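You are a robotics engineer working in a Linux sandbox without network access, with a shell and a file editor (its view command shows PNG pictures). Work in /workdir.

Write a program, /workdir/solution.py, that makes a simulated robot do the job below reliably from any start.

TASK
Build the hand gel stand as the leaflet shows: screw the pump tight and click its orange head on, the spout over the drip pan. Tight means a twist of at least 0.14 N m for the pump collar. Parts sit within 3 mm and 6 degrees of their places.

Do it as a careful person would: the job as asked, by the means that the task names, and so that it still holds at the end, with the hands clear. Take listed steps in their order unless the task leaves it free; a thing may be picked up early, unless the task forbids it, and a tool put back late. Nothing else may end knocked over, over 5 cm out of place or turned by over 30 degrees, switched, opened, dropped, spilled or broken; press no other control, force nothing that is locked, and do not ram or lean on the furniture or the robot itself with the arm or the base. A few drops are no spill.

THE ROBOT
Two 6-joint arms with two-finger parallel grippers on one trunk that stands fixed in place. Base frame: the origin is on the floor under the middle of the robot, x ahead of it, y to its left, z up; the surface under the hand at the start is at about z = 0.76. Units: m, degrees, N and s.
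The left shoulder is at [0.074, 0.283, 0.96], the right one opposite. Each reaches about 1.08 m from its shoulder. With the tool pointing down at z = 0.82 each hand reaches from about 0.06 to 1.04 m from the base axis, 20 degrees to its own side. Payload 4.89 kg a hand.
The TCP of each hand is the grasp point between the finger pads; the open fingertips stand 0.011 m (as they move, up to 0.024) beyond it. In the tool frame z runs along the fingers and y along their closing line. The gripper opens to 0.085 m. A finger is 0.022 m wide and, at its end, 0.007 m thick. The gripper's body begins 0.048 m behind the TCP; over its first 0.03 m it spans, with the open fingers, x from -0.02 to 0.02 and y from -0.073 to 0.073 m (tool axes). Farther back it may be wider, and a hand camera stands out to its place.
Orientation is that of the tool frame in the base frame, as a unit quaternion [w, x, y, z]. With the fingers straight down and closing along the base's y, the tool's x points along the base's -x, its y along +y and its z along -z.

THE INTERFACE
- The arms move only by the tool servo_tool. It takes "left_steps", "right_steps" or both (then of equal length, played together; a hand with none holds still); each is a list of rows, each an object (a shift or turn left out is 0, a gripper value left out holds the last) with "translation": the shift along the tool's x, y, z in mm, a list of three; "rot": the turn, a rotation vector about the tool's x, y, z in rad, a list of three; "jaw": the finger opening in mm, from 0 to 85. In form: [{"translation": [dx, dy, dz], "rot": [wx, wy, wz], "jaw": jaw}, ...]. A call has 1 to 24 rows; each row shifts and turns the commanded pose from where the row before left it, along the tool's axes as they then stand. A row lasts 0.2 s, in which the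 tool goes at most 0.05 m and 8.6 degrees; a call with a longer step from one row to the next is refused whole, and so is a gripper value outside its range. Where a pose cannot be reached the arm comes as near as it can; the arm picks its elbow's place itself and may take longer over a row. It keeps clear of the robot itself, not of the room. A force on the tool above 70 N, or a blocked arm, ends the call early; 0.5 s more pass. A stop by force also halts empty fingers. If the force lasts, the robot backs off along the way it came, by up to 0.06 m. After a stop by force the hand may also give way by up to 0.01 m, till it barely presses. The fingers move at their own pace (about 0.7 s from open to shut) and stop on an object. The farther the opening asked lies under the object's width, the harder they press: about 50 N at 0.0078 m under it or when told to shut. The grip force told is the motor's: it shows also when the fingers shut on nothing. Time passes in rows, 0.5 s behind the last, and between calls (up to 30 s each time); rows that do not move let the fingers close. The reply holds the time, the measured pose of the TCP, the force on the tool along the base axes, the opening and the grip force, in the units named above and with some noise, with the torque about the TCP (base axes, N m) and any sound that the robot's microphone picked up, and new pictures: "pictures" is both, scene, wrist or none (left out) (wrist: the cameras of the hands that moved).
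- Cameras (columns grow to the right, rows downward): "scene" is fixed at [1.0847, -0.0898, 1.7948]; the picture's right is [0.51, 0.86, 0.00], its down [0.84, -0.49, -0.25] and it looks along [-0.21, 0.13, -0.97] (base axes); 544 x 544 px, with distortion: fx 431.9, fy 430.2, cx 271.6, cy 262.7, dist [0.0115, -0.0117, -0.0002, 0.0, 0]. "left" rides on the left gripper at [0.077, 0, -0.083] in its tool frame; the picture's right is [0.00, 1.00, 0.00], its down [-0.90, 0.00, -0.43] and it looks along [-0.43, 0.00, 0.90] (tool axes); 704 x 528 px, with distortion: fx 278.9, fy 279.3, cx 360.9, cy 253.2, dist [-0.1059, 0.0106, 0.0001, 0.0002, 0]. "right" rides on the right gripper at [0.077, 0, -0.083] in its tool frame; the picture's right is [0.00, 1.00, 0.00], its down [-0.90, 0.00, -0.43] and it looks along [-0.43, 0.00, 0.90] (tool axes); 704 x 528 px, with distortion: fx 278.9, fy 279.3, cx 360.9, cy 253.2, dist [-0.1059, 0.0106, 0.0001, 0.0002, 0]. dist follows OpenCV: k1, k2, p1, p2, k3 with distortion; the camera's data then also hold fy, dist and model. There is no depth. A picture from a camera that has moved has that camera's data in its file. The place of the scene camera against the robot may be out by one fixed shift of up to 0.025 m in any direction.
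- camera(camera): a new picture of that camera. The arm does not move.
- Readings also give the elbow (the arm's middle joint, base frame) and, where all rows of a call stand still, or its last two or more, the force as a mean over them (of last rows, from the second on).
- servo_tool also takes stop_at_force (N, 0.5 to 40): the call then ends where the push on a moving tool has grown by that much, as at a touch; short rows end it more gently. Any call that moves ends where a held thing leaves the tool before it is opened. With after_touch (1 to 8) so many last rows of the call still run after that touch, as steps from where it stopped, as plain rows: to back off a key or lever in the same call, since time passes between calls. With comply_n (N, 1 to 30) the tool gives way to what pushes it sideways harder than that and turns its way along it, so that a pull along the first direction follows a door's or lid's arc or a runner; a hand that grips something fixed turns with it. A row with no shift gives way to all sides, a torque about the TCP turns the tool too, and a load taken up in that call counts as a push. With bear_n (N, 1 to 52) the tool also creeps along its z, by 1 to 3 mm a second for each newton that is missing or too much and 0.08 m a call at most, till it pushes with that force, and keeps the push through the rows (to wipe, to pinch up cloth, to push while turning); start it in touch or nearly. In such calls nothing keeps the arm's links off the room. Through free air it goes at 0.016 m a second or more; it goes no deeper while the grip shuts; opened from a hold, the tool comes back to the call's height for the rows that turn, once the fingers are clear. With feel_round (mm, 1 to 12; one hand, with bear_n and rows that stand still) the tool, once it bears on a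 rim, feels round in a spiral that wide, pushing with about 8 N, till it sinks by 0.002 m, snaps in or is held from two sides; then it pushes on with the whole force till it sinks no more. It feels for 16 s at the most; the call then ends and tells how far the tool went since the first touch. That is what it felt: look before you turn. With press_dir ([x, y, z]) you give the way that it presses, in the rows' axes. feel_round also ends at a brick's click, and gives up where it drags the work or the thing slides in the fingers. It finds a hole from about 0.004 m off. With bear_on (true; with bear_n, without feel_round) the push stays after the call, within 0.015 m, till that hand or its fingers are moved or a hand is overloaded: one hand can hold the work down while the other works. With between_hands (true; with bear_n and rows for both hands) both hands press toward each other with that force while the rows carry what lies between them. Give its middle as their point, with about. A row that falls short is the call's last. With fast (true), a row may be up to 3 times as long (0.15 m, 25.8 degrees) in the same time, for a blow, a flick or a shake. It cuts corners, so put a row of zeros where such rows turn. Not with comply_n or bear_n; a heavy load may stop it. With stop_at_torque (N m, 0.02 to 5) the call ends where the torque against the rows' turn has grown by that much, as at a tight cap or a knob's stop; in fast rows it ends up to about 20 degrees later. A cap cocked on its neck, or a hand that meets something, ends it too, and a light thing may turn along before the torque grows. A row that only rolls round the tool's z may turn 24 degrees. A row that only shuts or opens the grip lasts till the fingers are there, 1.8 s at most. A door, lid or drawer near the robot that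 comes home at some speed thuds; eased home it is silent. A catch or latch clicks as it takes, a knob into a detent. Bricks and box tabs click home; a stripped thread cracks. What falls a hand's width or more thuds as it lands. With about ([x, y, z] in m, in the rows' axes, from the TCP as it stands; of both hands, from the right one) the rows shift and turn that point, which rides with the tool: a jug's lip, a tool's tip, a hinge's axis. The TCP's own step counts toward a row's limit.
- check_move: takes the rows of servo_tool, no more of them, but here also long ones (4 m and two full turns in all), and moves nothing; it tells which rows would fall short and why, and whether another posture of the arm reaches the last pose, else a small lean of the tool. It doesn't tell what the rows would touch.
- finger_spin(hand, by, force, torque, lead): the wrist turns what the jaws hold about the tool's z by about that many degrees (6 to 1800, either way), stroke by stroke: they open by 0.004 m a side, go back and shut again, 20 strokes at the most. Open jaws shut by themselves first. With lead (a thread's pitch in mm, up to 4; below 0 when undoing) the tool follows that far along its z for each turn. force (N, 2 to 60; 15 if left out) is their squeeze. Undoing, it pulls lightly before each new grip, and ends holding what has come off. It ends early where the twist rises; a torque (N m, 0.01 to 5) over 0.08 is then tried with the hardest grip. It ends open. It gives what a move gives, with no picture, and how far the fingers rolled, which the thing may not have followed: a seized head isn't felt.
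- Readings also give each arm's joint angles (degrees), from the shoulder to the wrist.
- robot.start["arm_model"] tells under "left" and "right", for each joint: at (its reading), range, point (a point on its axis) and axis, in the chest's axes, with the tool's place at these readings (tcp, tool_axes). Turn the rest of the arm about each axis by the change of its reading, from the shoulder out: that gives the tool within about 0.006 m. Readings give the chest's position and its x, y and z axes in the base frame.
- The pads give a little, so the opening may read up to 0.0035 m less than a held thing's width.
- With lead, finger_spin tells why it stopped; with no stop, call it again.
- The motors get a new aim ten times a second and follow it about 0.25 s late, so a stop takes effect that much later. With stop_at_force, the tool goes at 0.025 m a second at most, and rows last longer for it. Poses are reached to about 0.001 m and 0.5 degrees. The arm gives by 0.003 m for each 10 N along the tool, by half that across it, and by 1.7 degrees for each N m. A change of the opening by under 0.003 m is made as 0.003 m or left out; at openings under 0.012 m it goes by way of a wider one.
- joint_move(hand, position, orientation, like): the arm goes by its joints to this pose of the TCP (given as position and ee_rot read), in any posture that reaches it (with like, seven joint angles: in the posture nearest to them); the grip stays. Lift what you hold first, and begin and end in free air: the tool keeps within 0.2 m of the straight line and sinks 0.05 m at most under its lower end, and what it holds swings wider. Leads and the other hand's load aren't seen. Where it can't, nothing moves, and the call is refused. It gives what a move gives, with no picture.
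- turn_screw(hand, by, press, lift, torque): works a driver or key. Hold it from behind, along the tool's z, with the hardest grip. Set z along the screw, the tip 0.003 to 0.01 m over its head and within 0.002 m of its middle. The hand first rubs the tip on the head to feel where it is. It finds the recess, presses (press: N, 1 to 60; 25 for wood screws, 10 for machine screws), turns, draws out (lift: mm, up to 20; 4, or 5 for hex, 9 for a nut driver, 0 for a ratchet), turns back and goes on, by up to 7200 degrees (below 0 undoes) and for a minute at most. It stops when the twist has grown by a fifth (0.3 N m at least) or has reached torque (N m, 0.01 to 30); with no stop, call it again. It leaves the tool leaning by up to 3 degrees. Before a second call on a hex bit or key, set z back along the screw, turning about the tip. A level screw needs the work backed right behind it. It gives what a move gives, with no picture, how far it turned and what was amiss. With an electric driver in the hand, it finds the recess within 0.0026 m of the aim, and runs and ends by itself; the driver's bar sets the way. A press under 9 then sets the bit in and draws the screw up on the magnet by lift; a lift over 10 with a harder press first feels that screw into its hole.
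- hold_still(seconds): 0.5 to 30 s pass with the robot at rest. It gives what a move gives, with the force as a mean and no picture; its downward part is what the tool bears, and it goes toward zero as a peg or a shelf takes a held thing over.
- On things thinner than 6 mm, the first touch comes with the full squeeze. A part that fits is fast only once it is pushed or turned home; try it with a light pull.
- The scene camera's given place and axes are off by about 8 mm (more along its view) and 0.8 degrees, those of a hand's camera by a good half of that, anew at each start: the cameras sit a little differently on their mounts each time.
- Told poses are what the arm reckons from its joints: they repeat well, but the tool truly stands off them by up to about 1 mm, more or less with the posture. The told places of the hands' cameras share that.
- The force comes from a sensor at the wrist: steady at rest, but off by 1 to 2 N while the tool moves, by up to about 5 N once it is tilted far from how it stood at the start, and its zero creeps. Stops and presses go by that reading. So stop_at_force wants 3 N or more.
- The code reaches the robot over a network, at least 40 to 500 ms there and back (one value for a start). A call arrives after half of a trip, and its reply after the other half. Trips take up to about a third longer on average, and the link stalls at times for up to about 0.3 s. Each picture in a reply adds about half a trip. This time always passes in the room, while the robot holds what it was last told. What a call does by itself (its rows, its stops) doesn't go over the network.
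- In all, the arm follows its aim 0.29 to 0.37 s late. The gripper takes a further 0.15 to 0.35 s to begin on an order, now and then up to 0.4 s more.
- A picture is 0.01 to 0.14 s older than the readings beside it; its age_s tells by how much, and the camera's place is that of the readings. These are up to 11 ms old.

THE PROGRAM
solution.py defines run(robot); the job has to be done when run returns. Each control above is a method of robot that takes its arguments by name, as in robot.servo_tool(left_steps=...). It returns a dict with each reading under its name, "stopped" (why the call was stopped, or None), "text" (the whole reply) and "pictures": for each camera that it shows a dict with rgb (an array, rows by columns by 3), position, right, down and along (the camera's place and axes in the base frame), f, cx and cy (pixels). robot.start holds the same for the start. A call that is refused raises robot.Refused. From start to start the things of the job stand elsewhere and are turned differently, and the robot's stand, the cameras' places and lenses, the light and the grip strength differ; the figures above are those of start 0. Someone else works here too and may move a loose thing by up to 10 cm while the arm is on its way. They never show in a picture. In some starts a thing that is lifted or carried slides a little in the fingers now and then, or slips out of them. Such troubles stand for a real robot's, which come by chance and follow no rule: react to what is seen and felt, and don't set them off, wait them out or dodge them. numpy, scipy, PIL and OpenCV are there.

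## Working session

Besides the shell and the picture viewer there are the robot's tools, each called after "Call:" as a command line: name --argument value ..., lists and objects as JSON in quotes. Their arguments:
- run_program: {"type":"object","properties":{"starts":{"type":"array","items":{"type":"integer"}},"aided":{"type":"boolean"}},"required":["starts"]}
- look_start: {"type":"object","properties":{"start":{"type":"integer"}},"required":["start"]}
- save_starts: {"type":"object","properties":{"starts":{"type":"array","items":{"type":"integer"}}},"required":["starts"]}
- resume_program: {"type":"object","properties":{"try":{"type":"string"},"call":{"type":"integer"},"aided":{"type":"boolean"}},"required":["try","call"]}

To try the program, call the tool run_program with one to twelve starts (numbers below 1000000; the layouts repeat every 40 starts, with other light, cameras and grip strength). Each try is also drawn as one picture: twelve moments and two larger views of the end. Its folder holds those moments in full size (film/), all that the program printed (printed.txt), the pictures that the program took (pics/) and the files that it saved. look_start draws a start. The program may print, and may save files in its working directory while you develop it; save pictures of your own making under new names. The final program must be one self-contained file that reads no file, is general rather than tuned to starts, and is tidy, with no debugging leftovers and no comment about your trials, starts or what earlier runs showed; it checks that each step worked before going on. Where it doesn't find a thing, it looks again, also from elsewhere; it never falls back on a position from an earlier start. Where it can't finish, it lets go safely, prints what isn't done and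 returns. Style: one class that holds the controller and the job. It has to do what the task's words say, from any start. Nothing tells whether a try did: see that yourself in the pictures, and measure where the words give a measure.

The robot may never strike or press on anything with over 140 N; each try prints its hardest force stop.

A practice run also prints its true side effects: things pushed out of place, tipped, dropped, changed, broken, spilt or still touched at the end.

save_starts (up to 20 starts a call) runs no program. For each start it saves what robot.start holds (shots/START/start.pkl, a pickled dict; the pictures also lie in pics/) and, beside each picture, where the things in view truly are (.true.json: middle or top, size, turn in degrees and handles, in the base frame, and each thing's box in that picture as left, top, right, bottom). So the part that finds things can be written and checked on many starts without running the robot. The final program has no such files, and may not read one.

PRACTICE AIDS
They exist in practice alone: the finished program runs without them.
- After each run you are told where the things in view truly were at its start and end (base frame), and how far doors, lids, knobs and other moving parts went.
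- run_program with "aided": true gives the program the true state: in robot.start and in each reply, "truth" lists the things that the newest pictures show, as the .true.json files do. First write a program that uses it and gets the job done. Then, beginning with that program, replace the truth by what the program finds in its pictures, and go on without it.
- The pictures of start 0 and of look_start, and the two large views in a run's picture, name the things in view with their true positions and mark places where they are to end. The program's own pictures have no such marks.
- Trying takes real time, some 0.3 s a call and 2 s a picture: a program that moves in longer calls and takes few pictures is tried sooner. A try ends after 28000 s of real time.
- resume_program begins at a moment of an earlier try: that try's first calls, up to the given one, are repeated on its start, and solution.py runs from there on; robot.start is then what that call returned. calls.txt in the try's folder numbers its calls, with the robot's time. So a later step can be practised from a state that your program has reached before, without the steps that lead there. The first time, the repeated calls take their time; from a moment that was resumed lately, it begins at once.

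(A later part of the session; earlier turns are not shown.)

```bash
cd /workdir; sed -n 1,200p runs/043_start26/log.txt | cut -c1-230 | head -70; awk '$1>=195 && $1<=226' runs/043_start26/moves.txt | cut -c1-200
```

```text
[60 195]   review low ['grid 0.58/749', 'sign 0.42/134']
[60 195] survey {'left': [-2.3, 3.8, -1.1, -0.4, -0.2, 0.7], 'right': [-2.6, 1.2, 2.1, -0.1, -0.2, -0.5]} err[ 0.8 -0.4  0.4]
[60 195] MARK surveyed
[60 195] early ['sign']
[60 195] MARK aside sign
[67 220] LOSE sign [559.5 212.7 805.3] err[-40.1  -1.    9.8]
[67 220] FOUND sign [686.9 212.9 774.1] err[ 0.9 -1.1 -0.4]
[71 230] LOSE grid [ 670.2 -197.9  766.3] err[ 1.9 -1.5  0.5]
[71 230]   review low ['grid 0.44/439']
[88 284] FOUND grid [ 669.1 -197.3  765.4] err[ 0.8 -1.  -0.4]
[88 284]   locate sign left 0.71/1225 [687.  213.4 774.3] moved 42.4 tilt 75.0 err[ 1.1 -0.6 -0.2]
[94 308]   leg sign left STAGE [871.6 247.5 789.7] up [ 1.   0.  -0.2] w 29.6 cost 35 tilt 0>26 last 0.74/604 all 0.72 [ 0.2  0.1  0.1  0.1 -0.2  0.1]
[99 320]   hold sign gap 30.1/18 | 0.76/585 [0.  0.2 0.2 0.  0.4 0.2] | 0.76/583 [0.  0.2 0.4 0.  0.4 0.2] err[ 1.1  0.5 -0.3]
[101 324]   hold sign gap 30.1/18 | 0.77/585 [ 0.2 -0.   0.1 -0.  -0.1 -0.1] | 0.77/586 [ 0.3 -0.   0.1 -0.  -0.1 -0.1] err[ 0.8  0.8 -0.6]
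[105 337] MARK pan
[111 354]   locate pan right 0.88/1355 [ 919.3 -148.6  770.8] moved 0.9 tilt 0.2 err[ 0.3 -0.5 -0.1]
[114 364]   leg pan right STAGE [ 807.4 -139.6  770.8] up [0. 0. 1.] w 2.7 cost 25 tilt 15>15 last 0.82/676 all 0.87 [ 0.1  0.   0.2  0.1 -0.1 -0. ]
[119 375]   hold pan gap 2.8/41 | 0.87/596 [-0.2 -0.4 -0.2 -0.3 -0.1 -0.1] | 0.87/591 [-0.1 -0.3 -0.6 -0.3 -0.1 -0.2] err[ 0.2 -0.1 -0.2]
[121 380]   hold pan gap 2.8/41 | 0.81/597 [ 0.4  0.3  0.  -0.6 -0.7  0. ] | 0.81/579 [ 1.   0.4 -0.8 -0.9 -0.7 -0.1] err[-0.4 -0.1 -1. ]
[125 392] MARK pan
[134 416] LOSE post [745.1 -81.  771.1] err[ 0.1 -1.   0.1]
[134 416]   review low ['post 0.43/461']
[228 678] TROUBLE not found: post ['install', 'pick', 'locate', 'locate', 'review', 'search', 'search']
[251 750] FOUND post [ 771.3 -136.2  769.2] err[ 0.1  0.2 -1.8]
[251 750] MARK pan
[258 772] LOSE pan [ 807.9 -138.8  770.9] err[-28.   48.2   0.1]
[258 772] FOUND pan [ 836.7 -187.4  770.9] err[ 0.8 -0.3  0.1]
[263 784] LOSE grid [ 668.7 -196.8  765.3] err[-15.8  22.6  -0.5]
[263 784] LOSE cradle [935.  -47.4 770.1] err[-22.4  42.5  -1. ]
[263 784] LOSE sleeve [ 828.8 -225.9  771.4] err[-35.8  47.    0.3]
[263 784]   review low ['grid 0.31/472', 'cradle 0.14/687', 'sleeve 0.15/403']
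[330 970] FOUND grid [ 686.8 -219.9  766. ] err[ 1.5 -0.2  0.2]
[330 970] FOUND cradle [958.1 -87.5 771. ] err[ 0.7 -0.2 -0.2]
[330 970] FOUND sleeve [ 865.6 -273.7  771.4] err[ 0.7 -0.7  0.3]
[330 970]   locate pan right 0.87/1293 [ 836.6 -186.8  770.8] moved 55.9 tilt 0.2 err[ 0.6  0.2 -0.1]
[330 970] MARK aside bottle
[337 999] LOSE bottle [858.6 182.1 771.5] err[-4.  46.2  2. ]
[356 1056] FOUND bottle [862.8 135.5 770.8] err[ 0.8 -0.3  1.4]
[362 1078] LOSE ring [869.1 376.  771.4] err[ 9.2 44.  -0. ]
[362 1078] LOSE head [929.7 251.5 770.8] err[-0.  40.  -0.2]
[362 1078] LOSE sign [871.9 248.  789.8] err[ 3.  47.9 -0.3]
[362 1078]   review low ['pan 0.60/306', 'ring 0.17/368', 'head 0.09/324', 'sign 0.27/693']
[362 1078] FOUND ring [858.8 330.6 770.1] err[ 1.1  0.8 -1.3]
[362 1078] FOUND head [929.9 211.4 770.2] err[ 1.6 -0.3 -0.9]
[362 1078] FOUND sign [872.6 202.8 789.7] err[ 1.6  0.3 -1.1]
[362 1078]   locate bottle left 0.76/966 [863.3 135.8 770.5] moved 46.5 tilt 0.3 err[ 1.1 -0.   1.1]
[365 1091]   leg bottle left STAGE [807.4 -63.6 767.7] up [0. 0. 1.] w 48.0 cost 19 tilt 15>15 last 0.73/473 all 0.76 [-0.1  0.1  0.   0.   0.1  0. ]
[370 1103]   hold bottle gap 47.9/17 | 0.76/425 [-0.3  0.1 -0.1  0.2  0.1  0.4] | 0.76/427 [-0.6  0.1  0.1  0.1  0.1  0.3] err[0.8 0.2 0.5]
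[372 1108]   hold bottle gap 47.9/18 | 0.78/425 [-0.3  0.  -0.2 -0.3 -0.3 -0.1] | 0.78/425 [-0.3  0.  -0.4 -0.3 -0.3 -0. ] err[ 1.3 -0.5  1.3]
[375 1116] TROUBLE room had to be made for the pan ['install', 'pick']
[375 1116] MARK pan
[382 1138] LOSE pan [ 836.6 -186.8  770.8] err[-7.4 10.2 -0.1]
[382 1138] FOUND pan [ 844.9 -197.1  770.8] err[ 0.9 -0.2 -0. ]
[386 1148] LOSE bottle [806.9 -64.6 795. ] err[-15.7  46.8  56.5]
[386 1148]   review low ['bottle 0.19/737']
[405 1201] FOUND bottle [836.1 -57.  795.2] err[ 0.8 -1.2  0.1]
[405 1201]   locate pan right 0.92/1338 [ 844.7 -196.9  771. ] moved 13.0 tilt 0.5 err[0.8 0.  0.2]
[405 1201] MARK aside post
[410 1231]   review low ['bottle 0.60/825']
[410 1231]   locate post right 0.78/773 [ 771.2 -136.3  770.6] moved 1.8 tilt 0.1 err[ 0.1 -0.2 -0.4]
[414 1244]   leg post right STAGE [740.7  12.4 770.6] up [0. 0. 1.] w 19.8 cost 18 tilt 0>0 last 0.71/148 all 0.81 [-0.2 -0.1 -0.2 -0.   0.1 -0.2]
[419 1257]   hold post gap 19.9/17 | 0.80/160 [-0.2  0.3 -0.1 -0.2 -0.  -0.2] | 0.84/158 [-0.8  0.3  0.3 -0.1  1.4  0. ] err[-0.4 -0.  -0. ]
[421 1260]   hold post gap 19.9/17 | 0.72/148 [-0.4 -0.1 -0.1  0.  -0.2 -0.3] | 0.85/135 [-3.  -0.1  0.6 -0.   0.7  0.2] err[ 1.6 -0.3 -1.5]
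[425 1272] TROUBLE room had to be made for the pan ['install', 'pick']
[425 1272] MARK pan
[429 1282]   locate pan right 0.90/1347 [ 845.  -197.1  770.7] moved 0.3 tilt 0.2 err[ 1.  -0.1 -0.1]
[432 1290]   leg pan right STAGE [ 807.4 -215.6  770.9] up [0. 0. 1.] w 2.7 cost 41 tilt 15>15 last 0.82/678 all 0.88 [ 0.   0.2  0.1  0.  -0.1  0. ]
[437 1302]   hold pan gap 2.8/40 | 0.55/596 [-0.2  0.2 -0.1  0.4  0.2  0.1] | 0.78/596 [ 0.5  0.6 -1.8  0.3 -0.4  0.1] err[0.5 0.6 0.6]
[439 1306]   hold pan gap 2.8/40 | 0.80/599 [ 0.1  0.2  0.1  0.1 -0.1 -0.1] | 0.78/601 [ 0.   0.3  0.6 -0.1 -0.2 -0.1] err[0.8 0.  0.5]
[443 1317] MARK pan
196 603.6 l 24 travel photograph [862.7  87.5 965.2] gap 41.6/0 F [-0.3 -0.5  0. ] M 0.06 -0.02 0.02  
197 607.2 l 13 travel photograph [826.6 -23.7 965.4] gap 41.6/0 F [-0.7 -0.1 -0.2] M 0.02 -0.05 0.00  
199 612.7 l 20 travel photograph [697.7 392.5 967.5] gap 41.6/0 F [-0.1 -0.4  0.1] M 0.08 0.01 0.01  
200 614.4 l 4 line settle [699.3 392.9 966.8] gap 41.6/0 F [-0.9  0.1 -0.1] M -0.03 -0.13 0.01  
202 619.3 l 17 travel photograph [ 773.7 -123.   974.3] gap 41.6/0 F [-0.6 -0.8  0.2] M 0.10 -0.08 0.00  
203 621.1 l 4 line settle [ 771.7 -123.3  974.3] gap 41.6/0 F [-0.4 -0.7  0.1] M 0.09 -0.03 0.00  
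205 627.4 l 24 travel photograph [825.8 157.4 965.2] gap 41.6/0 F [ 0.1 -1.2 -0.1] M 0.18 0.01 0.01  
206 628.7 l 2 travel photograph [825.8 157.3 965.2] gap 41.6/0 F [-0.1 -1.3 -0.1] M 0.19 0.00 0.00  
207 630.4 l 4 line settle [826.5 158.  966.2] gap 41.6/0 F [-0.5 -0.9  0.6] M 0.13 -0.08 0.00  
209 636.2 l 22 travel park [ 403.2  562.9 1200.5] gap 41.6/0 F [-0.2 -0.2 -0.1] M 0.01 0.08 -0.01  
210 637.9 l 4 line settle [ 399.9  560.5 1200.5] gap 41.6/0 F [-0.4  0.4 -0.1] M -0.05 -0.03 -0.01  
211 642.6 r 18 travel photograph [ 871.1 -313.2  977.9] gap 16.8/0 F [0.2 1.4 0.1] M -0.14 -0.11 -0.03  
212 644.4 r 4 line settle [ 871.1 -313.4  975.3] gap 16.8/0 F [-0.3  1.1  0.6] M -0.12 -0.08 -0.01  
214 649.0 r 16 travel photograph [ 649.2 -246.2  974.3] gap 16.8/0 F [-0.2 -0.1  1. ] M 0.03 0.02 0.01  
216 652.9 r 12 travel photograph [633.5 112.7 967.5] gap 16.8/0 F [-0.2  0.7  1.3] M 0.01 0.03 0.01  
217 654.6 r 4 line settle [632.1 113.  967.4] gap 16.8/0 F [0.1 0.3 1.1] M -0.02 0.05 0.00  
219 661.0 r 24 travel photograph [755.7 -80.6 963.6] gap 16.1/0 F [-1.9 15.9  2.1] M -0.21 -0.03 -0.15  
220 663.3 r 7 travel photograph [ 768.7 -118.4  966.2] gap 16.1/0 F [-6.9 13.1 -0.1] M -0.19 -0.01 -0.09  
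221 665.0 r 4 line settle [ 770.7 -121.6  967.2] gap 16.1/0 F [-10.1  15.8   0.4] M -0.19 0.04 -0.08  
222 666.8 r 4 line settle [ 771.5 -122.4  967.5] gap 16.1/0 F [-12.4  15.5   1.5] M -0.25 -0.02 -0.17  
224 672.5 r 21 travel photograph [695.6   6.1 974.1] gap 16.8/0 F [-0.2  0.5  0.7] M -0.10 0.01 -0.04  
225 674.2 r 4 line settle [692.   11.2 975.2] gap 16.8/0 F [-0.3  0.6  0.9] M -0.06 -0.01 0.00  
```

```bash
cd /workdir; cat src/c_fit.py; cat tmp/u1.py
```

```text
# ---------------------------------------------------------------------------------------------------- pictures
def make_view(camera, picture, mount, balls):
    """A picture with its camera.  The mount, shared by all views of a camera, corrects the camera's told place."""
    u, _, v = np.linalg.svd(np.c_[picture['right'], picture['down'], picture['along']])
    return SimpleNamespace(camera=camera, image=np.array(picture['rgb'], np.uint8), mount=mount, balls=balls,
                           told=pose(1000 * np.array(picture['position']), u @ v), lens=picture['dist'],
                           focus=np.array([picture['f'], picture['fy']]),
                           middle=np.array([picture['cx'], picture['cy']]), colours=None, carried=[])


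def eye_of(view):
    return view.told @ twist(view.mount)


def project(view, points):
    """Pixels of points in the camera's frame."""
    flat = points[..., :2] / np.maximum(points[..., 2:], 1)
    square = np.minimum(flat[..., :1] ** 2 + flat[..., 1:] ** 2, 4)
    return flat * (1 + view.lens[0] * square + view.lens[1] * square ** 2) * view.focus + view.middle


def sample(image, pixels, blend=cv2.INTER_LINEAR):
    flat = np.asarray(pixels, np.float32).reshape(-1, 2)
    padded = np.zeros((len(flat) // 512 + 1, 512, 2), np.float32)
    padded.reshape(-1, 2)[:len(flat)] = flat
    values = cv2.remap(image, padded, None, blend, borderMode=cv2.BORDER_REPLICATE)
    return values.reshape(-1, image.shape[2])[:len(flat)].reshape(pixels.shape[:-1] + (-1,)).astype(np.float32)


def in_sight(view, points, obstacles=()):
    """Which points the view shows: inside the picture, and hidden neither by the robot nor by the obstacles."""
    camera = eye_of(view)
    eye = camera[:3, 3]
    pixels = project(view, apply(inv(camera), points))
    seen = ((pixels > 6) & (pixels < np.array(view.image.shape[1::-1]) - 7)).all(1)
    seen &= (points - eye) @ camera[:3, 2] > 20
    if not seen.any():
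        return seen
    way, length = unit(points[seen] - eye), norm(points[seen] - eye, axis=1)
    axis = unit(way.mean(0))
    spread = angle_between(way, axis).max()

    def in_cone(centres, radii):
        far = norm(centres - eye, axis=-1)
        wide = np.degrees(np.arcsin(np.minimum(radii / far, 1)))
        return (far - radii < length.max()) & ((angle_between(centres - eye, axis) < spread + wide) | (far < radii))

    balls = view.balls[in_cone(view.balls[:, :3], view.balls[:, 3] + 1)]
    balls = balls[(balls[:, :3] - eye) @ camera[:3, 2] > balls[:, 3]]
    along = np.minimum(way @ (balls[:, :3] - eye).T, length[:, None] + 2)
    miss = norm(balls[:, :3] - eye, axis=1) ** 2 - 2 * along * (way @ (balls[:, :3] - eye).T) + along ** 2
    free = (miss > (balls[:, 3] + 1) ** 2).all(1)
    for shape, T in [*obstacles, *view.carried]:
        if in_cone(apply(T, shape.middle), shape.radius):
            free &= ~hidden(shape, apply(inv(T), eye), apply(inv(T), points[seen]))
    seen[seen] = free
    return seen


def outline(view, shape, T, obstacles, outer_only=False):
    """The edge points of a shape that a view shows, in the shape's frame, with their pixels' normals and weights.
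    On request only those against the background, with their normals pointing out."""
    to_camera = inv(eye_of(view)) @ T
    eye = inv(to_camera)[:3, 3]
    points, ways = [shape.edge], [shape.edge_way]
    for k in np.flatnonzero(shape.round & shape.solid):
        x, y, _ = eye - shape.centre[k]
        radius, _, half = shape.half[k]
        if np.hypot(x, y) > 1.2 * radius:
            for a in np.arctan2(y, x) + np.array([-1, 1]) * np.arccos(radius / np.hypot(x, y)):
                heights = np.linspace(-half, half, int(half) + 2)[1:-1]
                points.append(shape.centre[k] + lattice(radius * np.cos(a), radius * np.sin(a), heights))
                ways.append(np.tile(Z, (len(heights), 1)))
    points, ways = np.concatenate(points), np.concatenate(ways)
    keep = ~hidden(shape, eye, points)
    keep[keep] = in_sight(view, apply(T, points[keep]), obstacles)
    points, ways = points[keep], ways[keep]
    if outer_only:
        ray = unit(points - eye)
        beside = points + np.multiply.outer((0.7, 5, -0.7, -5), unit(np.cross(ways, ray)))
        free = ~hidden(shape, eye, (eye + 2 * (beside - eye)).reshape(-1, 3)).reshape(2, 2, -1).any(1)
        for k in np.flatnonzero(shape.paint & (shape.colour != shape.tint)):
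            free &= (abs(points - shape.centre[k]) > shape.half[k] + 0.1).any(1)
        points, ways = np.r_[points[free[0]], points[free[1]]], np.r_[ways[free[0]], -ways[free[1]]]
    along = project(view, apply(to_camera, points + ways)) - project(view, apply(to_camera, points))
    return points, unit(along)[:, ::-1] * (1, -1), np.minimum(norm(along, axis=1), 1.5)


def nearest_edges(view, pixels, normals, span, colour=None):
    """For each pixel the way along its normal to the best edge within the span, and how plain that edge is.
    With a colour, only edges at which that colour ends count."""
    offsets = np.arange(-span - 2, span + 2.01, 0.5)
    line = pixels[:, None] + offsets[:, None] * normals[:, None]
    lines = line + np.multiply.outer((-1.5, 0, 1.5), normals[:, None, ::-1] * (1, -1))
    if colour is None:
        profile = sample(view.image, lines, cv2.INTER_CUBIC).mean(0)
        slope = 2 * norm(gaussian_filter1d(profile, 1.2, axis=1, order=1), axis=2)
    else:
        profile = 30 / 255 * sample(view.colours, lines).mean(0)[..., [colour]]
        slope = 2 * np.maximum(-gaussian_filter1d(profile[..., 0], 1.5, axis=1, order=1), 0)
    before, at, after, offsets = slope[:, 3:-5], slope[:, 4:-4], slope[:, 5:-3], offsets[4:-4]
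    score = np.where((at >= before) & (at > after), np.sqrt(at) * np.exp(-(offsets / span) ** 2), 0)
    best = np.arange(len(pixels)), score.argmax(1)
    fine = 0.25 * (before - after)[best] / np.minimum((before - 2 * at + after)[best], -1e-6)
    faint = 2.5 + profile.mean((1, 2)) / 25
    return offsets[best[1]] + np.clip(fine, -0.5, 0.5), np.minimum(at[best] / faint, 1) ** 2 * (score[best] > 0)


def guess(shape, T, doubt, frame=None):
    """A shape at a pose that may be off by the doubt: three shifts and three turns in the frame."""
    frame = pose(apply(T, shape.middle)) if frame is None else frame
    return SimpleNamespace(shape=shape, pose=T, frame=frame, doubt=np.array(doubt, float), match=0.0, seen=0.0)


def fit_edges(guesses, views, obstacles, spans=(5, 3, 2, 2), calibrate=False, by_colour=False):
    """Moves the guesses, and on request the cameras' mounts, till their edges lie on those in the pictures.
    Each guess is told how much edge was in sight (seen) and what share of that was found (match)."""
    mounts = {view.camera: view.mount for view in views} if calibrate else {}
    doubts = [g.doubt for g in guesses] + [(0.3, 0.3, 0.3, 0.04, 0.04, 0.04)] * len(views)
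    doubts += [(4, 4, 8, 0.5, 0.5, 0.5)] * len(mounts)
    spread = np.diag(np.ravel(doubts) ** 2)
    for j, view in enumerate(views, len(guesses)):  # blurred, bevelled edges leave a small thing's distance in doubt
        first = guesses[0].shape
        way = apply(inv(eye_of(view)) @ guesses[0].pose, first.middle) * 0.4 / np.median(first.high - first.low)
        spread[6 * j:6 * j + 3, 6 * j:6 * j + 3] += np.outer(way, way)
    prior = inv(spread)
    state = np.zeros((len(doubts), 6))
    state[len(guesses) + len(views):] = np.reshape(list(mounts.values()), (-1, 6))
    starts = [inv(g.frame) @ g.pose for g in guesses]
    for span in spans:
        found = []
        for (i, g), (j, view) in itertools.product(enumerate(guesses), enumerate(views, len(guesses))):
            others = obstacles + [(o.shape, o.pose) for o in guesses if o is not g]
            points, normals, weights = outline(view, g.shape, g.pose, others, by_colour)
            if len(points):
                pixels = project(view, apply(inv(eye_of(view) @ twist(state[j])) @ g.pose, points))
                offsets, plain = nearest_edges(view, pixels, normals, span, g.shape.tint if by_colour else None)
                found.append((i, j, view, points, normals, pixels + offsets[:, None] * normals, weights, plain))
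        for _ in range(3):
            matrix, pull, tally = prior.copy(), prior @ state.ravel(), np.zeros((len(guesses), 2))
            for i, j, view, points, normals, targets, weights, plain in found:
                g, camera = guesses[i], eye_of(view) @ twist(state[j])
                seen = apply(inv(camera) @ g.pose, points)
                misses = ((project(view, seen + np.r_[[0 * X], np.eye(3) / 10][:, None]) - targets) * normals).sum(-1)
                miss, slope = misses[0], 10 * (misses[1:] - misses[0]).T
                push = slope @ camera[:3, :3].T @ g.frame[:3, :3]
                lever = apply(inv(g.frame) @ g.pose, points)
                by_camera = -np.c_[slope, np.radians(np.cross(seen, slope))]
                blocks = {i: np.c_[push, np.radians(np.cross(lever, push))], j: by_camera}
                if calibrate:
                    blocks[len(guesses) + len(views) + list(mounts).index(view.camera)] = by_camera
                jacobian = np.hstack(list(blocks.values()))
                index = np.concatenate([6 * k + np.arange(6) for k in blocks])
                trust = weights * plain / (1 + (miss / (0.3 * span)) ** 2) ** 2 * min(1.0, 300 / weights.sum())
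                matrix[np.ix_(index, index)] += jacobian.T @ (jacobian * trust[:, None])
                pull[index] += jacobian.T @ (trust * miss)
                tally[i] += weights @ (plain * np.exp(-miss ** 2)), weights.sum()
            state -= np.linalg.solve(matrix, pull).reshape(-1, 6)
            for g, start, step, (match, seen) in zip(guesses, starts, state, tally):
                g.pose, g.match, g.seen = g.frame @ twist(step) @ start, match / max(seen, 1), seen
            for mount, step in zip(mounts.values(), state[len(guesses) + len(views):]):
                mount[:] = step
exec(open('/workdir/dev/lib.py').read())
import os
def job(run,n=None):
    ns=sorted(int(f[6:-4]) for f in os.listdir(run) if f.startswith('state_')); n=ns[-1] if n is None else max(k for k in ns if k<=n)
    d=pickle.load(open(f'{run}/state_{n}.pkl','rb')); J=GelStand.__new__(GelStand); J.__dict__.update(d); J.grasps=GR; return J
def view(run,n):
    d=pickle.load(open(f'{run}/views/{n}.pkl','rb')); v=SimpleNamespace(**d); v.image=cv2.imdecode(v.image,1); v.balls=v.balls.astype(float); v.carried=[(SHAPES[a],b) for a,b in v.carried]
    v.colours,_=colour_shares(v.image,np.log([115,145,118.])); return v
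GR={n:make_grasps(n) for n in PARTS}
```

```bash
cd /workdir; cat src/d_find.py
```

```text
def soft(value, width):
    return 0.5 + 0.5 * np.tanh(value / width)


def colour_shares(image, reference):
    """How much (of 255) each pixel has of each of the colours, judged against the green of the board.
    Returns that green too; the reference stands in for it where the picture shows little of the board."""
    light = np.log(cv2.GaussianBlur(image.astype(np.float32), (0, 0), 0.8) + 6)
    red, blue = light[..., 0] - light[..., 1], light[..., 2] - light[..., 1]
    board = (red < -0.08) & (blue < 0) & (red + blue < -0.22) & (light[..., 1] > 3.8)
    if board.mean() > 0.02:
        reference = np.median(light[board], axis=0)
    light = light - reference.astype(np.float32)
    red, blue, bright = light[..., 0] - light[..., 1], light[..., 2] - light[..., 1], light.mean(2)
    glow = light[..., 0] + red + blue  # an orange part is brighter and less yellow than the wood around it
    nearby = cv2.medianBlur(np.clip(128 + 50 * glow[::4, ::4], 128, 255).astype(np.uint8), 27)
    glow = glow - (cv2.resize(nearby.astype(np.float32), glow.shape[::-1]) - 128) / 50
    cool = soft(blue - 0.5 * red - 0.24, 0.07)
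    navy = cool * soft(blue + 0.6 * red - 0.3, 0.06)
    orange = soft(red - 0.43, 0.06) * soft(glow - 0.22, 0.12)
    neutral = soft(red + blue - 0.16, 0.07) * soft(0.22 - abs(red - blue), 0.07)
    white, grey = neutral * soft(bright + 0.45, 0.2), neutral * soft(bright + 1, 0.2)
    green = soft(0.14 - np.hypot(red, blue), 0.04) * soft(bright + 1.1, 0.2)
    shares = np.dstack([navy, orange, white, green, np.minimum(white + cool - navy, 1), grey])
    return (255 * shares + 0.5).astype(np.uint8), reference


def colour_room(views, low, high, step, obstacles):
    """For each colour and each cell of a box, how surely the views show that colour there."""
    counts = np.ceil((np.array(high) - low) / step / 4).astype(int)
    shares, fine = np.zeros((GREY + 1, *4 * counts), np.float32), step * lattice(*[np.arange(4) - 1.5] * 3)
    for x in range(counts[0]):
        slab = low + step * (4 * lattice(x, range(counts[1]), range(counts[2])) + 1.5)
        total, weight = np.zeros((len(slab), len(fine), GREY + 1)), np.full((len(slab), 1, 1), 0.3)
        for view in views:
            if (seen := in_sight(view, slab, obstacles)).any():
                near = np.minimum(350 / norm(slab[seen] - view.told[:3, 3], axis=1), 1.4)[:, None, None] ** 2
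                pixels = project(view, apply(inv(eye_of(view)), slab[seen, None] + fine))
                total[seen] += near * sample(view.colours, pixels) / 255
                weight[seen] += near
        total = (total / weight).reshape(*counts[1:], 4, 4, 4, -1).transpose(5, 2, 0, 3, 1, 4)
        shares[:, 4 * x:4 * x + 4] = total.reshape(GREY + 1, 4, *4 * counts[1:]) ** 2
    return SimpleNamespace(low=np.array(low), step=step, shares=shares)


def make_probes(colour, inner, outer):
    """Points where a colour should be and points where it should not, with weights that add up to 1 and -1."""
    groups = [np.random.default_rng(0).permutation(points)[:150] for points in (inner, outer)]
    weights = [np.full(len(points), sign / len(points)) for points, sign in zip(groups, (1, -1))]
    return SimpleNamespace(colour=colour, points=np.concatenate(groups), weights=np.concatenate(weights, dtype='f4'))


def probes_of(shape, up):
    """Probes in a shape's skin and beside it, as it is seen from above."""
    mine = (shape.skin_colour == shape.tint) | (shape.tint == LABEL)
    outer = shape.skin + 7 * shape.normal
    beside = ~np.any([hidden(shape, 1e5 * up, outer - 200 * up + aside) for aside in 3 * np.r_[np.eye(3), -np.eye(3)]], 0)
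    return make_probes(shape.tint, (shape.skin - shape.normal)[mine], outer[beside])


def colour_fit(room, probes, poses):
    """How well the probes, at each of the poses, fit the colours in the room."""
    cells = np.moveaxis((apply(poses, probes.points) - room.low) / room.step, -1, 0)
    return map_coordinates(room.shares[probes.colour], cells, order=1, mode='nearest') @ probes.weights


def search_colours(room, probes, turns, spots, count):
    """The poses, of the turns at the spots, in which the probes best fit the colours in the room; best first."""
    points = apply(turns, probes.points)
    reach = norm(points, axis=2).max()
    cells, offsets = (np.round(some / room.step).astype(int) for some in (spots - room.low, points))
    before = np.maximum(-cells.min(0) - offsets.min((0, 1)), 0)
    after = np.maximum(cells.max(0) + offsets.max((0, 1)) + 1 - room.shares.shape[1:], 0)
    padded = np.pad(room.shares[probes.colour], np.c_[before, after], 'edge')
    strides = np.array(padded.strides) // padded.itemsize
    first = (cells + before) @ strides
    scores = np.array([padded.ravel()[first[:, None] + offset] @ probes.weights for offset in offsets @ strides])
    found = []
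    for _ in range(count):
        k, at = np.unravel_index(scores.argmax(), scores.shape)
        found.append(pose(spots[at]) @ turns[k])
        alike = norm(points - points[k], axis=2).mean(1) < reach / 4
        scores[np.ix_(alike, norm(spots - spots[at], axis=1) < reach / 3)] = -1
    return found


def ground(things, points):
    """The height of the table, or of the board, foot or scale on it, under the points."""
    height = np.full(points.shape[:-1], TABLE)
    for name, frame in (('board', 'board'), ('foot', 'foot'), ('beside', 'board')):
        centre, half = SHAPES[name].centre[0], SHAPES[name].half[0]
        over = (abs(apply(inv(things[frame]), points) - centre)[..., :2] < half[:2]).all(-1)
        height = np.where(over, np.maximum(height, things[frame][2, 3] + centre[2] + half[2]), height)
    return height


def grounded(shape, T, things):
    """The pose set down on the ground, if it is nearly there."""
    points = apply(T, shape.edge)
    gap = np.percentile(points[:, 2] - ground(things, points), 1)
    return pose(-gap * Z) @ T if abs(gap) < 4 else T


def resting(shape, up, yaws):
    """Turns of a shape that lies on the origin's level with this direction up, its middle over the origin."""
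    T = align(up, Z)
    T = pose(-apply(T, shape.middle) * (1, 1, 0) - apply(T, shape.edge)[:, 2].min() * Z) @ T
    return turn(Z, np.asarray(yaws, float)) @ T


def nestle(room, probes, shape, T, things):
    """Shifts, turns and tilts a shape on the ground till it lies low and fits the colours best."""
    random = np.random.default_rng(0)
    rim = random.permutation(shape.edge)[:120]
    for size in (1, 1, 0.8, 0.6, 0.5, 0.4, 0.3):
        steps = random.normal(0, size, (70, 6)) * (3, 3, 0, 8, 8, 8) * (random.random((70, 6)) < 0.6)
        middle = pose(apply(T, shape.middle))
        tries = middle @ twist(np.r_[np.zeros((1, 6)), steps]) @ inv(middle) @ T
        points = apply(tries, rim)
        tries[:, 2, 3] += (ground(things, points) - points[..., 2]).max(1)
        scores = colour_fit(room, probes, tries)
        best = np.argmax(scores - 0.5 * apply(tries, shape.middle)[:, 2] / shape.radius)
        T = tries[best]
    return SimpleNamespace(pose=T, probes=probes, colour=scores[best])


def same_place(name, A, B, within):
    """Whether two poses of a part are nearly the same, its symmetries aside."""
    corners = lattice(*np.c_[SHAPES[name].low, SHAPES[name].high])
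    return norm(apply(A @ PARTS[name].same, corners) - apply(B, corners), axis=2).mean(1).min() < within


def clearest(views, shape, T, obstacles, count):
    """The views that show most of a thing."""
    points = apply(T, shape.balls[:, :3])
    worth = [in_sight(view, points, obstacles).sum() / norm(view.told[:3, 3] - points[0]) for view in views]
    return [views[k] for k in np.argsort(worth)[::-1][:count]]


def fit_part(shape, T, views, obstacles, rough):
    """Fits a part to the pictures: a rough pose first by the outline of its colour."""
    if rough:
        found = guess(shape, T, (5, 5, 4, 10, 10, 10))
        fit_edges([found], views, obstacles, (10, 6, 4), by_colour=True)
        T = found.pose
    found = guess(shape, T, (3, 3, 3, 5, 5, 5))
    fit_edges([found], views, obstacles, (3, 2, 2))
    return found


def evidence(found):
    """How much edge a fit explains beyond chance.  Undersides are plain and fit easily, so they count less."""
    return found.seen * (found.match - 0.45) * (0.5 if found.pose[2, 2] < -0.5 else 1)


def polish(shape, T, views, obstacles):
    """Fits a part from several starts near a pose, also turned over and set level, and keeps the best fit."""
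    random, middle, up = np.random.default_rng(0), pose(shape.middle), T[2, :3]
    flips = twist(np.c_[np.zeros((4, 3)), 180 * np.eye(4, 3, -1)])
    if abs(up).max() < 0.999:
        flips = np.r_[flips, align(np.where(abs(up) == abs(up).max(), up, 0), up) @ flips]
    flips = middle @ flips @ inv(middle)
    fits = [fit_part(shape, T @ flip, views, obstacles, rough) for flip in flips for rough in (False, True)]
    for size in (1, 0.7, 0.5):
        best = max(fits, key=evidence)
        nudges = middle @ twist(random.normal(0, size, (2, 6)) * (2, 2, 2, 4, 4, 4)) @ inv(middle)
        fits += [fit_part(shape, best.pose @ nudge, views, obstacles, False) for nudge in nudges]
    return max(fits, key=evidence)


def find_part(name, room, views, things):
    """The best fit of a part in the room, or None."""
    shape, rough = SHAPES[name], []
    obstacles = [(SHAPES[other], T) for other, T in things.items()]
    shares = cv2.dilate(room.shares[shape.tint].max(2), np.ones((5, 5)))
    spots = np.argwhere(shares[::2, ::2] > 0.3) * 2 * room.step + room.low[:2]
    spots = np.c_[spots, ground(things, np.pad(spots, ((0, 0), (0, 1))))]
    taken = obstacles + [(SHAPES['beside'], things['board']), (SHAPES['easel'], things['leaflet'])]
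    spots = spots[clearance(np.pad(spots + 8 * Z, ((0, 0), (0, 1))), taken) > 2]
    spots = np.r_[spots, spots[spots[:, 2] == TABLE] + BOARD * Z]  # a part may jut out over the board's edge
    if not len(spots):
        return None
    for up in PARTS[name].rests:
        probes = probes_of(shape, up)
        rough += [nestle(room, probes, shape, T, things)
                  for T in search_colours(room, probes, resting(shape, up, range(0, 360, 12)), spots, 6)]
    fits, tried = [], []
    for start in sorted(rough, key=lambda start: -start.colour):
        near = [T for T in tried if norm(apply(T, shape.middle) - apply(start.pose, shape.middle)) < shape.radius]
        if len(tried) < 9 and len(near) < 3 and not any(same_place(name, start.pose, T, 6) for T in near):
            tried.append(start.pose)
            found = fit_part(shape, start.pose, clearest(views, shape, start.pose, obstacles, 5), obstacles, True)
            fits.append((found.match + 0.5 * colour_fit(room, start.probes, found.pose), found.pose))
    T = max(fits, key=lambda pair: pair[0])[1]
    found = polish(shape, T, clearest(views, shape, T, obstacles, 5), obstacles)
    return found if np.median(clearance(carry(found.pose, shape.balls), taken)) > -2 else None


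def find_parts(names, views, things, points, least):
    """The poses of those of the parts that show, with at least this match, on the stretch of table under the points."""
    things = dict(things)
    room = colour_room(views, np.r_[points.min(0)[:2], TABLE + 1], np.r_[points.max(0)[:2], TABLE + 135], 3,
                       [(SHAPES[name], T) for name, T in things.items() if name not in PARTS])

    def blank(shape, T):
        middle, reach = (apply(T, shape.middle) - room.low) / room.step, (shape.radius + 10) / room.step
        spans = [np.flatnonzero(abs(np.arange(count) - at) < reach) for count, at in zip(room.shares.shape[1:], middle)]
        cells = np.stack(np.meshgrid(*spans), -1).reshape(-1, 3)
        x, y, z = cells[distance(shape, apply(inv(T), room.low + room.step * cells)) <= 7].T
        room.shares[:, x, y, z] = 0

    for name in PARTS.keys() & things.keys():
        blank(SHAPES[name], things[name])
    for wanted in np.unique(np.maximum((0.72, 0.62, 0), least))[::-1]:
        for name in [name for name in names if name not in things]:
            best = find_part(name, room, views, things)
            if best and best.match > wanted and best.seen > 100:
                things[name] = best.pose
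                blank(best.shape, best.pose)
    return {name: things[name] for name in names if name in things}


def find_board(views):
    """The poses of the board and the foot on it, with how well they match the pictures; measures the cameras too."""
    room = colour_room(views, (250, -700, TABLE + BOARD), (1300, 700, TABLE + BOARD + 1), 5, [])
    green = cv2.morphologyEx((room.shares[GREEN, :, :, 0] > 0.25).astype(np.uint8), cv2.MORPH_OPEN, np.ones((4, 4)))
    patches = cv2.findContours(green, cv2.RETR_EXTERNAL, cv2.CHAIN_APPROX_SIMPLE)[0]
    if not patches:
        return None
    largest = max(cv2.contourArea(patch) for patch in patches)
    (y, x), (wide, high), angle = cv2.minAreaRect(np.concatenate([p for p in patches if cv2.contourArea(p) > largest / 8]))
    tries = []
    for flip in (0, 180):
        T = pose((room.low[0] + 5 * x, room.low[1] + 5 * y, TABLE)) @ turn(Z, flip - angle + 90 * (high > wide))
        guesses = [guess(SHAPES['board'], T, (10, 10, 0.2, 0.05, 0.05, 2)),
                   guess(SHAPES['foot'], T @ pose((-50, 0, BOARD)), (8, 8, 0.2, 0.05, 0.05, 3))]
        for view in views:
            view.mount[:] = 0
        fit_edges(guesses, views, [], (12, 8, 5, 3, 2, 2), calibrate=True)
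        tries.append((guesses, [view.mount.copy() for view in views]))
    guesses, mounts = max(tries, key=lambda tried: sum(g.match for g in tried[0]))
    for view, mount in zip(views, mounts):
        view.mount[:] = mount
    return guesses


def find_leaflet(views, board):
    """The leaflet leans back behind the board; its lower half shows best against the table."""
    spots = apply(board, lattice(np.arange(-360, -150, 6), np.arange(-280, 281, 6), 0))
    room = colour_room(views, spots.min(0) - (150, 270, 0), spots.max(0) + (150, 270, 150), 6, [])
    heights = np.arange(8, 150, 12)
    rim = np.r_[lattice(0, (-222, -235, 222, 235), heights), lattice((12, 24), np.arange(-200, 201, 16), -6)]
    sheet = np.r_[lattice(0, (-198, -185, 185, 198), heights), lattice(0, np.arange(-180, 181, 20), (10, 25, 90))]
    turns = pose(rotation=board[:3, :3]) @ turn(Z, np.arange(-15, 16, 3.0)) @ turn(Y, -27)
    T = search_colours(room, make_probes(WHITE, sheet, rim), turns, spots, 1)[0]
    found = guess(SHAPES['leaflet'], T, (8, 8, 0.5, 0.2, 0.2, 2), pose(T[:3, 3]))
    fit_edges([found], views, [], (8, 6, 4, 3))
    return found
```

```bash
cd /workdir; grep -n -A40 "MARK bottle" runs/043_start32/log.txt | cut -c1-220 | head -60
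```

```text
72:[222 549] MARK bottle
73-[227 567]   locate bottle left 0.39/1181 [692.8 336.4 805.5] moved 3.3 tilt 90.3 err[-0.2  0.7  3.3]
74-[230 576]   leg bottle left STAGE [773.6  84.8 794.6] up [1. 0. 0.] w 48.0 cost 25 tilt 2>0 last 0.63/549 all 0.54 [ 0.5 -0.1 -0.  -0.2 -1.3  0.2]
75-[235 586]   hold bottle gap 47.9/18 | 0.44/498 [-0.  -0.2  0.2 -0.9 -1.6  0.3] | 0.70/524 [-0.2  0.1  2.5 -0.4  1.6 -0. ] err[ 0.   0.4 -0.2]
76-[237 589]   hold bottle gap 47.9/17 | 0.70/524 [-0.   0.1 -0.1 -0.   0.  -0. ] | 0.70/527 [ 0.1  0.1 -0.2 -0.   0.  -0. ] err[-0.2  1.2 -0.5]
77:[241 600] MARK bottle
78-[245 608]   locate bottle left 0.72/1220 [772.7  83.9 794.8] moved 0.5 tilt 90.1 err[-0.1  1.4 -0.3]
79-[249 619]   leg bottle left final w 27.0 cost 18 tilt 30>60 last 0.75/514 all 0.73 [-0.1 -0.   0.   0.1 -0.   0. ]
80-[254 630]   hold bottle gap 26.0/18 | 0.59/380 [0.1 0.1 0.1 0.4 0.2 0.2] | 0.69/383 [0.9 0.1 0.9 0.4 0.5 0.2] err[ 0.2  1.  -0.5]
81-[259 640]   hold bottle gap 26.0/18 | 0.73/384 [-0.  -0.1 -0.1  0.1 -0.1  0.2] | 0.73/384 [ 0.1 -0.1 -0.3  0.1 -0.1  0.2] err[ 0.1 -0.2  1.1]
82-[259 640]   measure 2 | foot 0.89/124 [-0.7 -0.1  0.1] err[-0.2  0.6  0.4] | cradle 0.76/865 [ 0.7 -0.3  0.1  0.2 -0.1 -0.1] err[ 0.   0.2 -0.3]
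83-[260 645] STOPPED stopped in row 18 (left hand): the held thing left the tool; the commanded pose is now the measured one
84-[260 645] TROUBLE the bottle is not in the hand ['install', 'insert', 'line_up', 'travel', 'follow']
85:[262 649] MARK bottle
86-[266 658]   measure 2 | foot 0.77/484 [ 0.6 -0.7 -0.1] err[ 0.4 -0.2  0.5] | bottle 0.26/1014 [-1.5  0.4 -0.3 -0.3  0.3 -1.3] err[-69.8  37.6  10.7]
87-[266 658] CHECK bottle False [ 1.  -0.   0.1]
88-[276 683] LOSE bottle [745.8 -29.4 794.4] err[-69.2  37.7  11. ]
89-[374 950] TROUBLE not found: bottle ['install', 'pick', 'locate', 'locate', 'search', 'search']
90-[902 2450] FOUND bottle [774.9 -31.9 854.3] err[ 1.5 -0.1 -0.6]
91:[902 2450] MARK bottle
92-[906 2485]   locate bottle right 0.73/1043 [775.6 -32.4 855.4] moved 0.6 tilt 106.4 err[ 2.1 -0.3 -0.6]
93-[910 2496]   leg bottle right final w 27.0 cost 22 tilt 56>60 last 0.73/597 all 0.73 [ 0.  -0.1 -0.  -0.1 -0.  -0.3]
94-[915 2506]   hold bottle gap 26.0/18 | 0.78/567 [ 0.1  0.5  0.1 -0.   0.   0.1] | 0.78/567 [ 0.2  0.5  0.1 -0.   0.   0.1] err[ 1.8 -0.4 -0.1]
95-[920 2517]   hold bottle gap 26.0/17 | 0.60/567 [ 0.3 -0.7  0.1 -0.2 -0.5  0.2] | 0.63/570 [ 3.4  0.2 -4.5  0.  -4.6 -0.9] | 0.76/570 [ 2.  -0.5 -0.6  0.  -2.  -0.1] err[-0.1  0.1  1.2]
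96-[920 2517]   measure 2 | foot 0.73/177 [ 0.3  0.7 -0. ] err[0.7 0.5 0.4] | cradle 0.83/739 [ 0.3  0.1 -0.   0.2 -0.1 -0.4] err[ 0.5  0.3 -0.4]
97-[922 2521]   hold bottle gap 26.0/18 | 0.80/568 [ 0.2 -0.1  0.1 -0.1  0.2 -0. ] | 0.80/569 [ 0.2 -0.1  0.5 -0.1  0.3 -0. ] err[ 1.  -0.5  0.8]
98-[922 2521]   measure 3 | foot 0.78/253 [-0.  0. -0.] err[0.7 0.5 0.4] | cradle 0.83/1100 [ 0.3  0.1 -0.   0.3 -0.1 -0.4] err[ 0.5  0.3 -0.4]
99-[928 2537]   lower bottle aside [0. 0.] h 0.4 off [-0.2  1.1] F [-4.2  2.8 14.7] stop
100:[930 2542] MARK bottle
101-[935 2550]   measure 2 | foot 0.87/524 [-0.   0.4 -0. ] err[0.7 0.8 0.4] | bottle 0.85/1045 [ 0.5  0.2  0.7  0.3 -0.1 -0.2] err[ 1.1 -0.1  1.6]
102-[935 2550] CHECK bottle True [0.5 0.7 0.4]
103-[935 2550] MARK ring
104-[941 2566]   locate ring left 0.82/1022 [817.2 298.2 770.9] moved 0.5 tilt 0.2 err[-0.2  0.1 -0.4]
105-[944 2574]   leg ring left final w 29.6 cost 16 tilt 30>30 last 0.72/486 all 0.80 [-0.1  0.2 -0.  -0.  -0.1 -0.1]
106-[949 2584]   hold ring gap 29.9/17 | 0.83/396 [-0.1 -0.3 -0.  -0.5  0.6 -0.2] | 0.83/396 [-0.1 -0.3 -0.1 -0.6  0.7 -0.2] err[-0.1 -0.1 -0.2]
107-[955 2595]   hold ring gap 29.9/17 | 0.84/396 [ 1.   0.1  0.7  0.1 -2.9 -0. ] | 0.86/401 [ 1.7  0.   0.8 -0.1 -3.3 -0.2] err[-0.3  0.3  0.3]
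108-[955 2595]   measure 2 | foot 0.78/329 [-0.3 -0.8 -0.1] err[ 0.4 -0.1  0.4] | post 0.77/219 [-0.4  0.1  0.1 -0.   0.1 -1. ] err[ 0.1  0.3 -0.6] | bottle 0.71/567 [-0.2  1.7  0.1  0.6  0.5 -0.2] err[0.5 0.  1.1]
109-[957 2598]   hold ring gap 29.9/18 | 0.75/401 [ 0.4  0.1  0.4 -0.1 -0.3  0.1] | 0.78/403 [ 0.7  0.2  0.5 -0.1 -0.7  0.2] err[-0.3  0.1 -0.3]
110-[957 2598]   measure 3 | foot 0.78/456 [ 0.1 -0.2  0. ] err[ 0.4 -0.3  0.4] | post 0.79/273 [-0.7 -0.   0.2 -0.1  0.2 -1.3] err[ 0.   0.1 -0.5] | bottle 0.72/607 [-0.6  1.8  0.   0.7  0.7 -0.2] err[ 0.5 -0.   0.9]
111-[964 2619]   lower ring aside [0. 0.] h 0.6 off [-0.6  0.7] F [-0.2 -1.8  2. ] stop
112-[966 2623] MARK ring
113-[970 2631]   measure 2 | foot 0.80/549 [-0.2  0.3  0.1] err[0.2 0.2 0.5] | ring 0.77/598 [ 0.3  0.2  0.  -0.1  0.3 -0.4] err[ 0.1  0.2 -0.1]
114-[970 2631] CHECK ring True [ 0.4 -0.2  0.5]
115-[970 2631] MARK pump
116-[975 2646]   review low ['sign 0.61/104']
117-[975 2646]   locate pump left 0.72/552 [644.7   8.6 787.7] moved 0.3 tilt 90.4 err[ 0.7 -0.6 -0.2]
118-[986 2678]   leg pump right STAGE [ 660.5 -328.5  787.5] up [1. 0. 0.] w 5.0 cost 32 tilt 45>45 last 0.77/261 all 0.75 [-0.2  0.5  0.6  0.   0.3  0. ]
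119-[991 2688]   hold pump gap 5.3/34 | 0.78/243 [-0.2  0.9 -0.  -0.1 -0.2 -1. ] | 0.77/241 [-0.8  1.   1.  -0.1  0.  -1.2] err[ 1.1  0.6 -1. ]
120-[994 2697]   hold pump gap 5.3/34 | 0.75/221 [-0.3 -0.6 -0.   0.4  0.6  0.4] | 0.66/218 [-4.1 -0.7  1.   0.5  6.1  0.6] err[-0.3 -0.1 -0.3]
121-[998 2708] MARK pump
122-[1003 2719]   locate pump right 0.86/536 [ 654.5 -322.7  787.4] moved 7.1 tilt 88.6 err[ 1.1  0.2 -0.1]
123-[1006 2729]   leg pump right final w 33.8 cost 18 tilt 44>45 last 0.76/232 all 0.83 [-0.1  0.1 -0.1 -0.2 -0.   0. ]
124-[1011 2739]   hold pump gap 33.2/17 | 0.75/190 [-0.3 -0.1 -0.2  0.4 -0.6  0.1] | 0.64/163 [-1.8 -0.1  1.5  0.3  2.9  0.1] err[0.5 1.  0.6]
125-[1015 2746]   hold pump gap 33.2/17 | 0.70/186 [-0.4  0.7 -0.1 -0.8  0.7  0.2] | 0.75/179 [-1.8  0.6  1.4 -0.1  2.1  0.9] err[ 1.3  0.6 -0.8]
126-[1015 2746]   measure 2 | foot 0.81/253 [ 0.7 -0.   0.3] err[1.  0.5 0.5] | bottle 0.77/315 [ 0.3  0.1 -0.4 -0.2  0.4 -0.1] err[ 0.5 -0.2  0.7]
127-[1017 2749]   hold pump gap 33.2/18 | 0.66/187 [-0.2  0.1  0.   0.1 -0.3  0.3] | 0.68/186 [-1.1  0.1  1.2  0.3  0.1  0.4] | 0.71/166 [-1.9  0.1  1.9  0.1  3.2  0.3] err[ 0.7  0.  -0.9]
128-[1017 2749]   measure 3 | foot 0.77/330 [ 0.3 -0.1 -0.1] err[1.3 0.3 0.6] | bottle 0.79/401 [ 0.2 -0.1 -0.4 -0.3  0.3 -0.3] err[ 0.8 -0.5  0.7]
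129-[1024 2772]   lower pump aside [0. 0.] h -0.2 off [0.1 0.3] F [-2.1  1.5  2.3] stop
130-[1026 2776] MARK pump
131-[1031 2786]   measure 2 | foot 0.82/484 [-0.5  0.4 -0.3] err[0.8 0.3 0.6] | pump 0.80/358 [ 1.7  0.7 -0.1  0.3  0.5  0.3] err[ 1.2  0.2 -0.9]
```

```bash
cd /workdir; for k in 22 52 41; do echo == $k; sed -n '/MARK screw/,$p' runs/043_start$k/log.txt | grep -E "collar|MARK|measure 3|CHECK|measure 2|press" | cut -c1-260; done
```

```text
== 22
[387 946] MARK screw
[398 976]   measure 3 | foot 0.85/665 [0.7 0.6 0.1] err[-0.3 -0.5  0.3] | bottle 0.86/1045 [ 0.1 -2.   0.3 -0.1 -0.1 -1. ] err[-0.5 -0.6  1.2]
[398 976]   collar right shift [-0.   1.8]
[471 1186] MARK head
[487 1218]   measure 2 | foot 0.88/553 [-0.3  0.3 -0.1] err[-0.1 -0.7  0.3] | pump 0.79/450 [-0.4 -1.5  0.5  0.1  0.   0.8] err[ 0.2 -0.3 -0.6]
[489 1221]   measure 3 | foot 0.89/826 [-0.  -0.1  0.1] err[-0.  -0.7  0.4] | pump 0.78/668 [-0.3 -1.4  0.5  0.2  0.1  0.2] err[ 0.2 -0.4 -0.6]
[510 1256]   press limit 42 sunk 13.6
[512 1260] MARK head
[517 1268]   measure 2 | foot 0.79/540 [ 0.2 -0.7 -0. ] err[-0.2  0.1  0.4] | head 0.39/429 [ 0.8 -1.2 -5.4  0.2  0.3 -0.2] err[-0.8 -0.7 -6.8]
[517 1268] CHECK head False [ 2.3  0.6 21.5]
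[540 1307]   press limit 55 sunk 9.4
[545 1316]   measure 2 | foot 0.80/572 [-0.3  0.5 -0.1] err[ 0.1 -0.4  0.4] | head 0.36/406 [-1.9 -0.6  6.2 13.6 16.  -1. ] err[ 0.5 -1.1 -0.7]
[545 1316] CHECK head True [2.9 0.2 3.1]
[545 1316] MARK sign
[563 1355]   measure 2 | foot 0.91/347 [ 0.1 -0.1 -0.1] err[ 0.1 -0.2  0.5] | post 0.84/209 [-0.6 -0.3 -0.6 -0.1  0.3 -0.8] err[ 0.2 -0.2 -1.1]
[565 1358]   measure 3 | foot 0.84/565 [ 0.  -0.1 -0. ] err[ 0.1 -0.   0.5] | post 0.83/229 [-0.7 -0.5 -0.5 -0.2  0.3 -0.8] err[ 0.3 -0.1 -1. ]
[572 1374] MARK sign
[576 1386]   measure 2 | foot 0.87/237 [ 0.2  0.2 -0.1] err[-0.2  0.   0.5] | sign 0.80/1173 [-0.6 -0.1  0.2  0.3  0.6 -0.2] err[-0.2 -0.1 -0.2]
[576 1386] CHECK sign True [0.3 0.2 0.7]
[576 1386] MARK put back
== 52
[441 1076] MARK screw
[448 1094]   measure 3 | foot 0.88/809 [-0.1  0.1 -0. ] err[-0.3 -0.2  0. ] | bottle 0.84/890 [-0.9  2.4  0.4 -0.1  0.1  1.2] err[-0.   0.3  1. ]
[448 1094]   collar left shift [-0.7  2.6]
[513 1291] MARK head
[529 1322]   measure 2 | foot 0.79/416 [ 0.4 -0.3 -0.2] err[ 0.1 -0.8 -0.1] | pump 0.80/416 [-0.  -0.9  0.6  0.3  0.1  0.2] err[ 0.1  0.4 -0.9]
[531 1324]   measure 3 | foot 0.78/608 [ 0.1  0.1 -0. ] err[ 0.2 -0.7 -0.1] | pump 0.78/587 [-0.  -1.1  0.5  0.3  0.1  0.2] err[ 0.2  0.4 -1.1]
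[547 1352]   press limit 39 sunk 9.2
[549 1356] MARK head
[553 1362]   measure 2 | foot 0.85/474 [-0.3 -0.2  0.1] err[-0.1 -0.7 -0.1] | head 0.78/432 [ 0.3 -2.   0.5  0.   0.5 -0.2] err[ 0.1  0.1 -1.5]
[553 1362] CHECK head True [2.1 0.4 0.6]
[553 1362] MARK sign
[571 1396]   measure 2 | foot 0.76/409 [-0.4 -0.1  0. ] err[-0.4 -0.8 -0.1] | post 0.81/188 [-1.2 -0.7 -0.  -0.4  0.4 -0.5] err[-0.8 -0.9 -1.1]
[573 1399]   measure 3 | foot 0.76/618 [ 0.  -0.3 -0. ] err[-0.4 -1.2 -0.1] | post 0.82/222 [-1.1 -0.7  0.3 -0.5  0.4 -0.4] err[-0.8 -1.1 -0.8]
[580 1416] MARK sign
[585 1428]   measure 2 | foot 0.78/334 [-0.3  1.3  0. ] err[-0.7  0.1 -0.1] | sign 0.81/1081 [ 0.1 -0.2  0.2 -0.   0.2  0.3] err[-0.3 -0.1 -0.8]
[585 1428] CHECK sign True [0.3 0.2 0.3]
[585 1428] MARK put back
[606 1487] MARK put back
== 41
[735 1912] MARK screw
[747 1945]   measure 3 | foot 0.83/886 [-0.7  0.2 -0.1] err[ 0.1 -0.3  0. ] | bottle 0.78/903 [-0.3 -1.3  0.8 -0.1 -0.  -0.2] err[-0.3 -0.5  1.3]
[747 1945]   collar left shift [-0.4 -1. ]
[810 2148] MARK head
[851 2264] MARK head
[868 2301]   measure 2 | foot 0.81/385 [ 0.5 -0.5 -0. ] err[ 0.6 -0.8  0.1] | pump 0.76/447 [ 0.1  0.5  0.2 -0.1  0.3  0. ] err[ 0.5 -0.4 -1.2]
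[870 2304]   measure 3 | foot 0.73/661 [0.1 0.2 0. ] err[ 0.7 -0.6  0.1] | pump 0.72/560 [ 0.   0.5  0.1 -0.   0.3  0. ] err[ 0.6 -0.3 -1.2]
[889 2340]   press limit 37 sunk 9.1
[891 2345] MARK head
[896 2355]   measure 2 | foot 0.86/451 [-0.3 -0.4 -0.1] err[ 0.5 -1.1  0.1] | head 0.74/430 [ 1.  -0.5  0.4  0.4  0.9  0.1] err[ 0.1  0.2 -0.6]
[896 2355] CHECK head True [1.2 0.1 1. ]
[896 2355] MARK sign
[913 2395]   measure 2 | foot 0.81/435 [-0.   0.5  0.1] err[ 0.4 -0.5  0.1] | post 0.78/195 [-1.1 -1.2 -0.3 -0.7  0.5 -0.2] err[ 0.1 -0.7 -1.3]
[915 2398]   measure 3 | foot 0.80/645 [ 0.  -0.1  0. ] err[ 0.5 -0.5  0.1] | post 0.78/240 [-1.  -1.2  0.  -0.8  0.5 -0.3] err[ 0.1 -0.7 -0.9]
[921 2415] MARK sign
[926 2428]   measure 2 | foot 0.78/314 [-0.1  0.6 -0. ] err[0.4 0.  0.1] | sign 0.79/1117 [-0.1  0.4  0.6 -0.3  0.1 -0.1] err[ 0.1  0.3 -0.3]
[926 2428] CHECK sign True [0.6 0.6 0.3]
[926 2428] MARK put back
[950 2497] MARK put back
```

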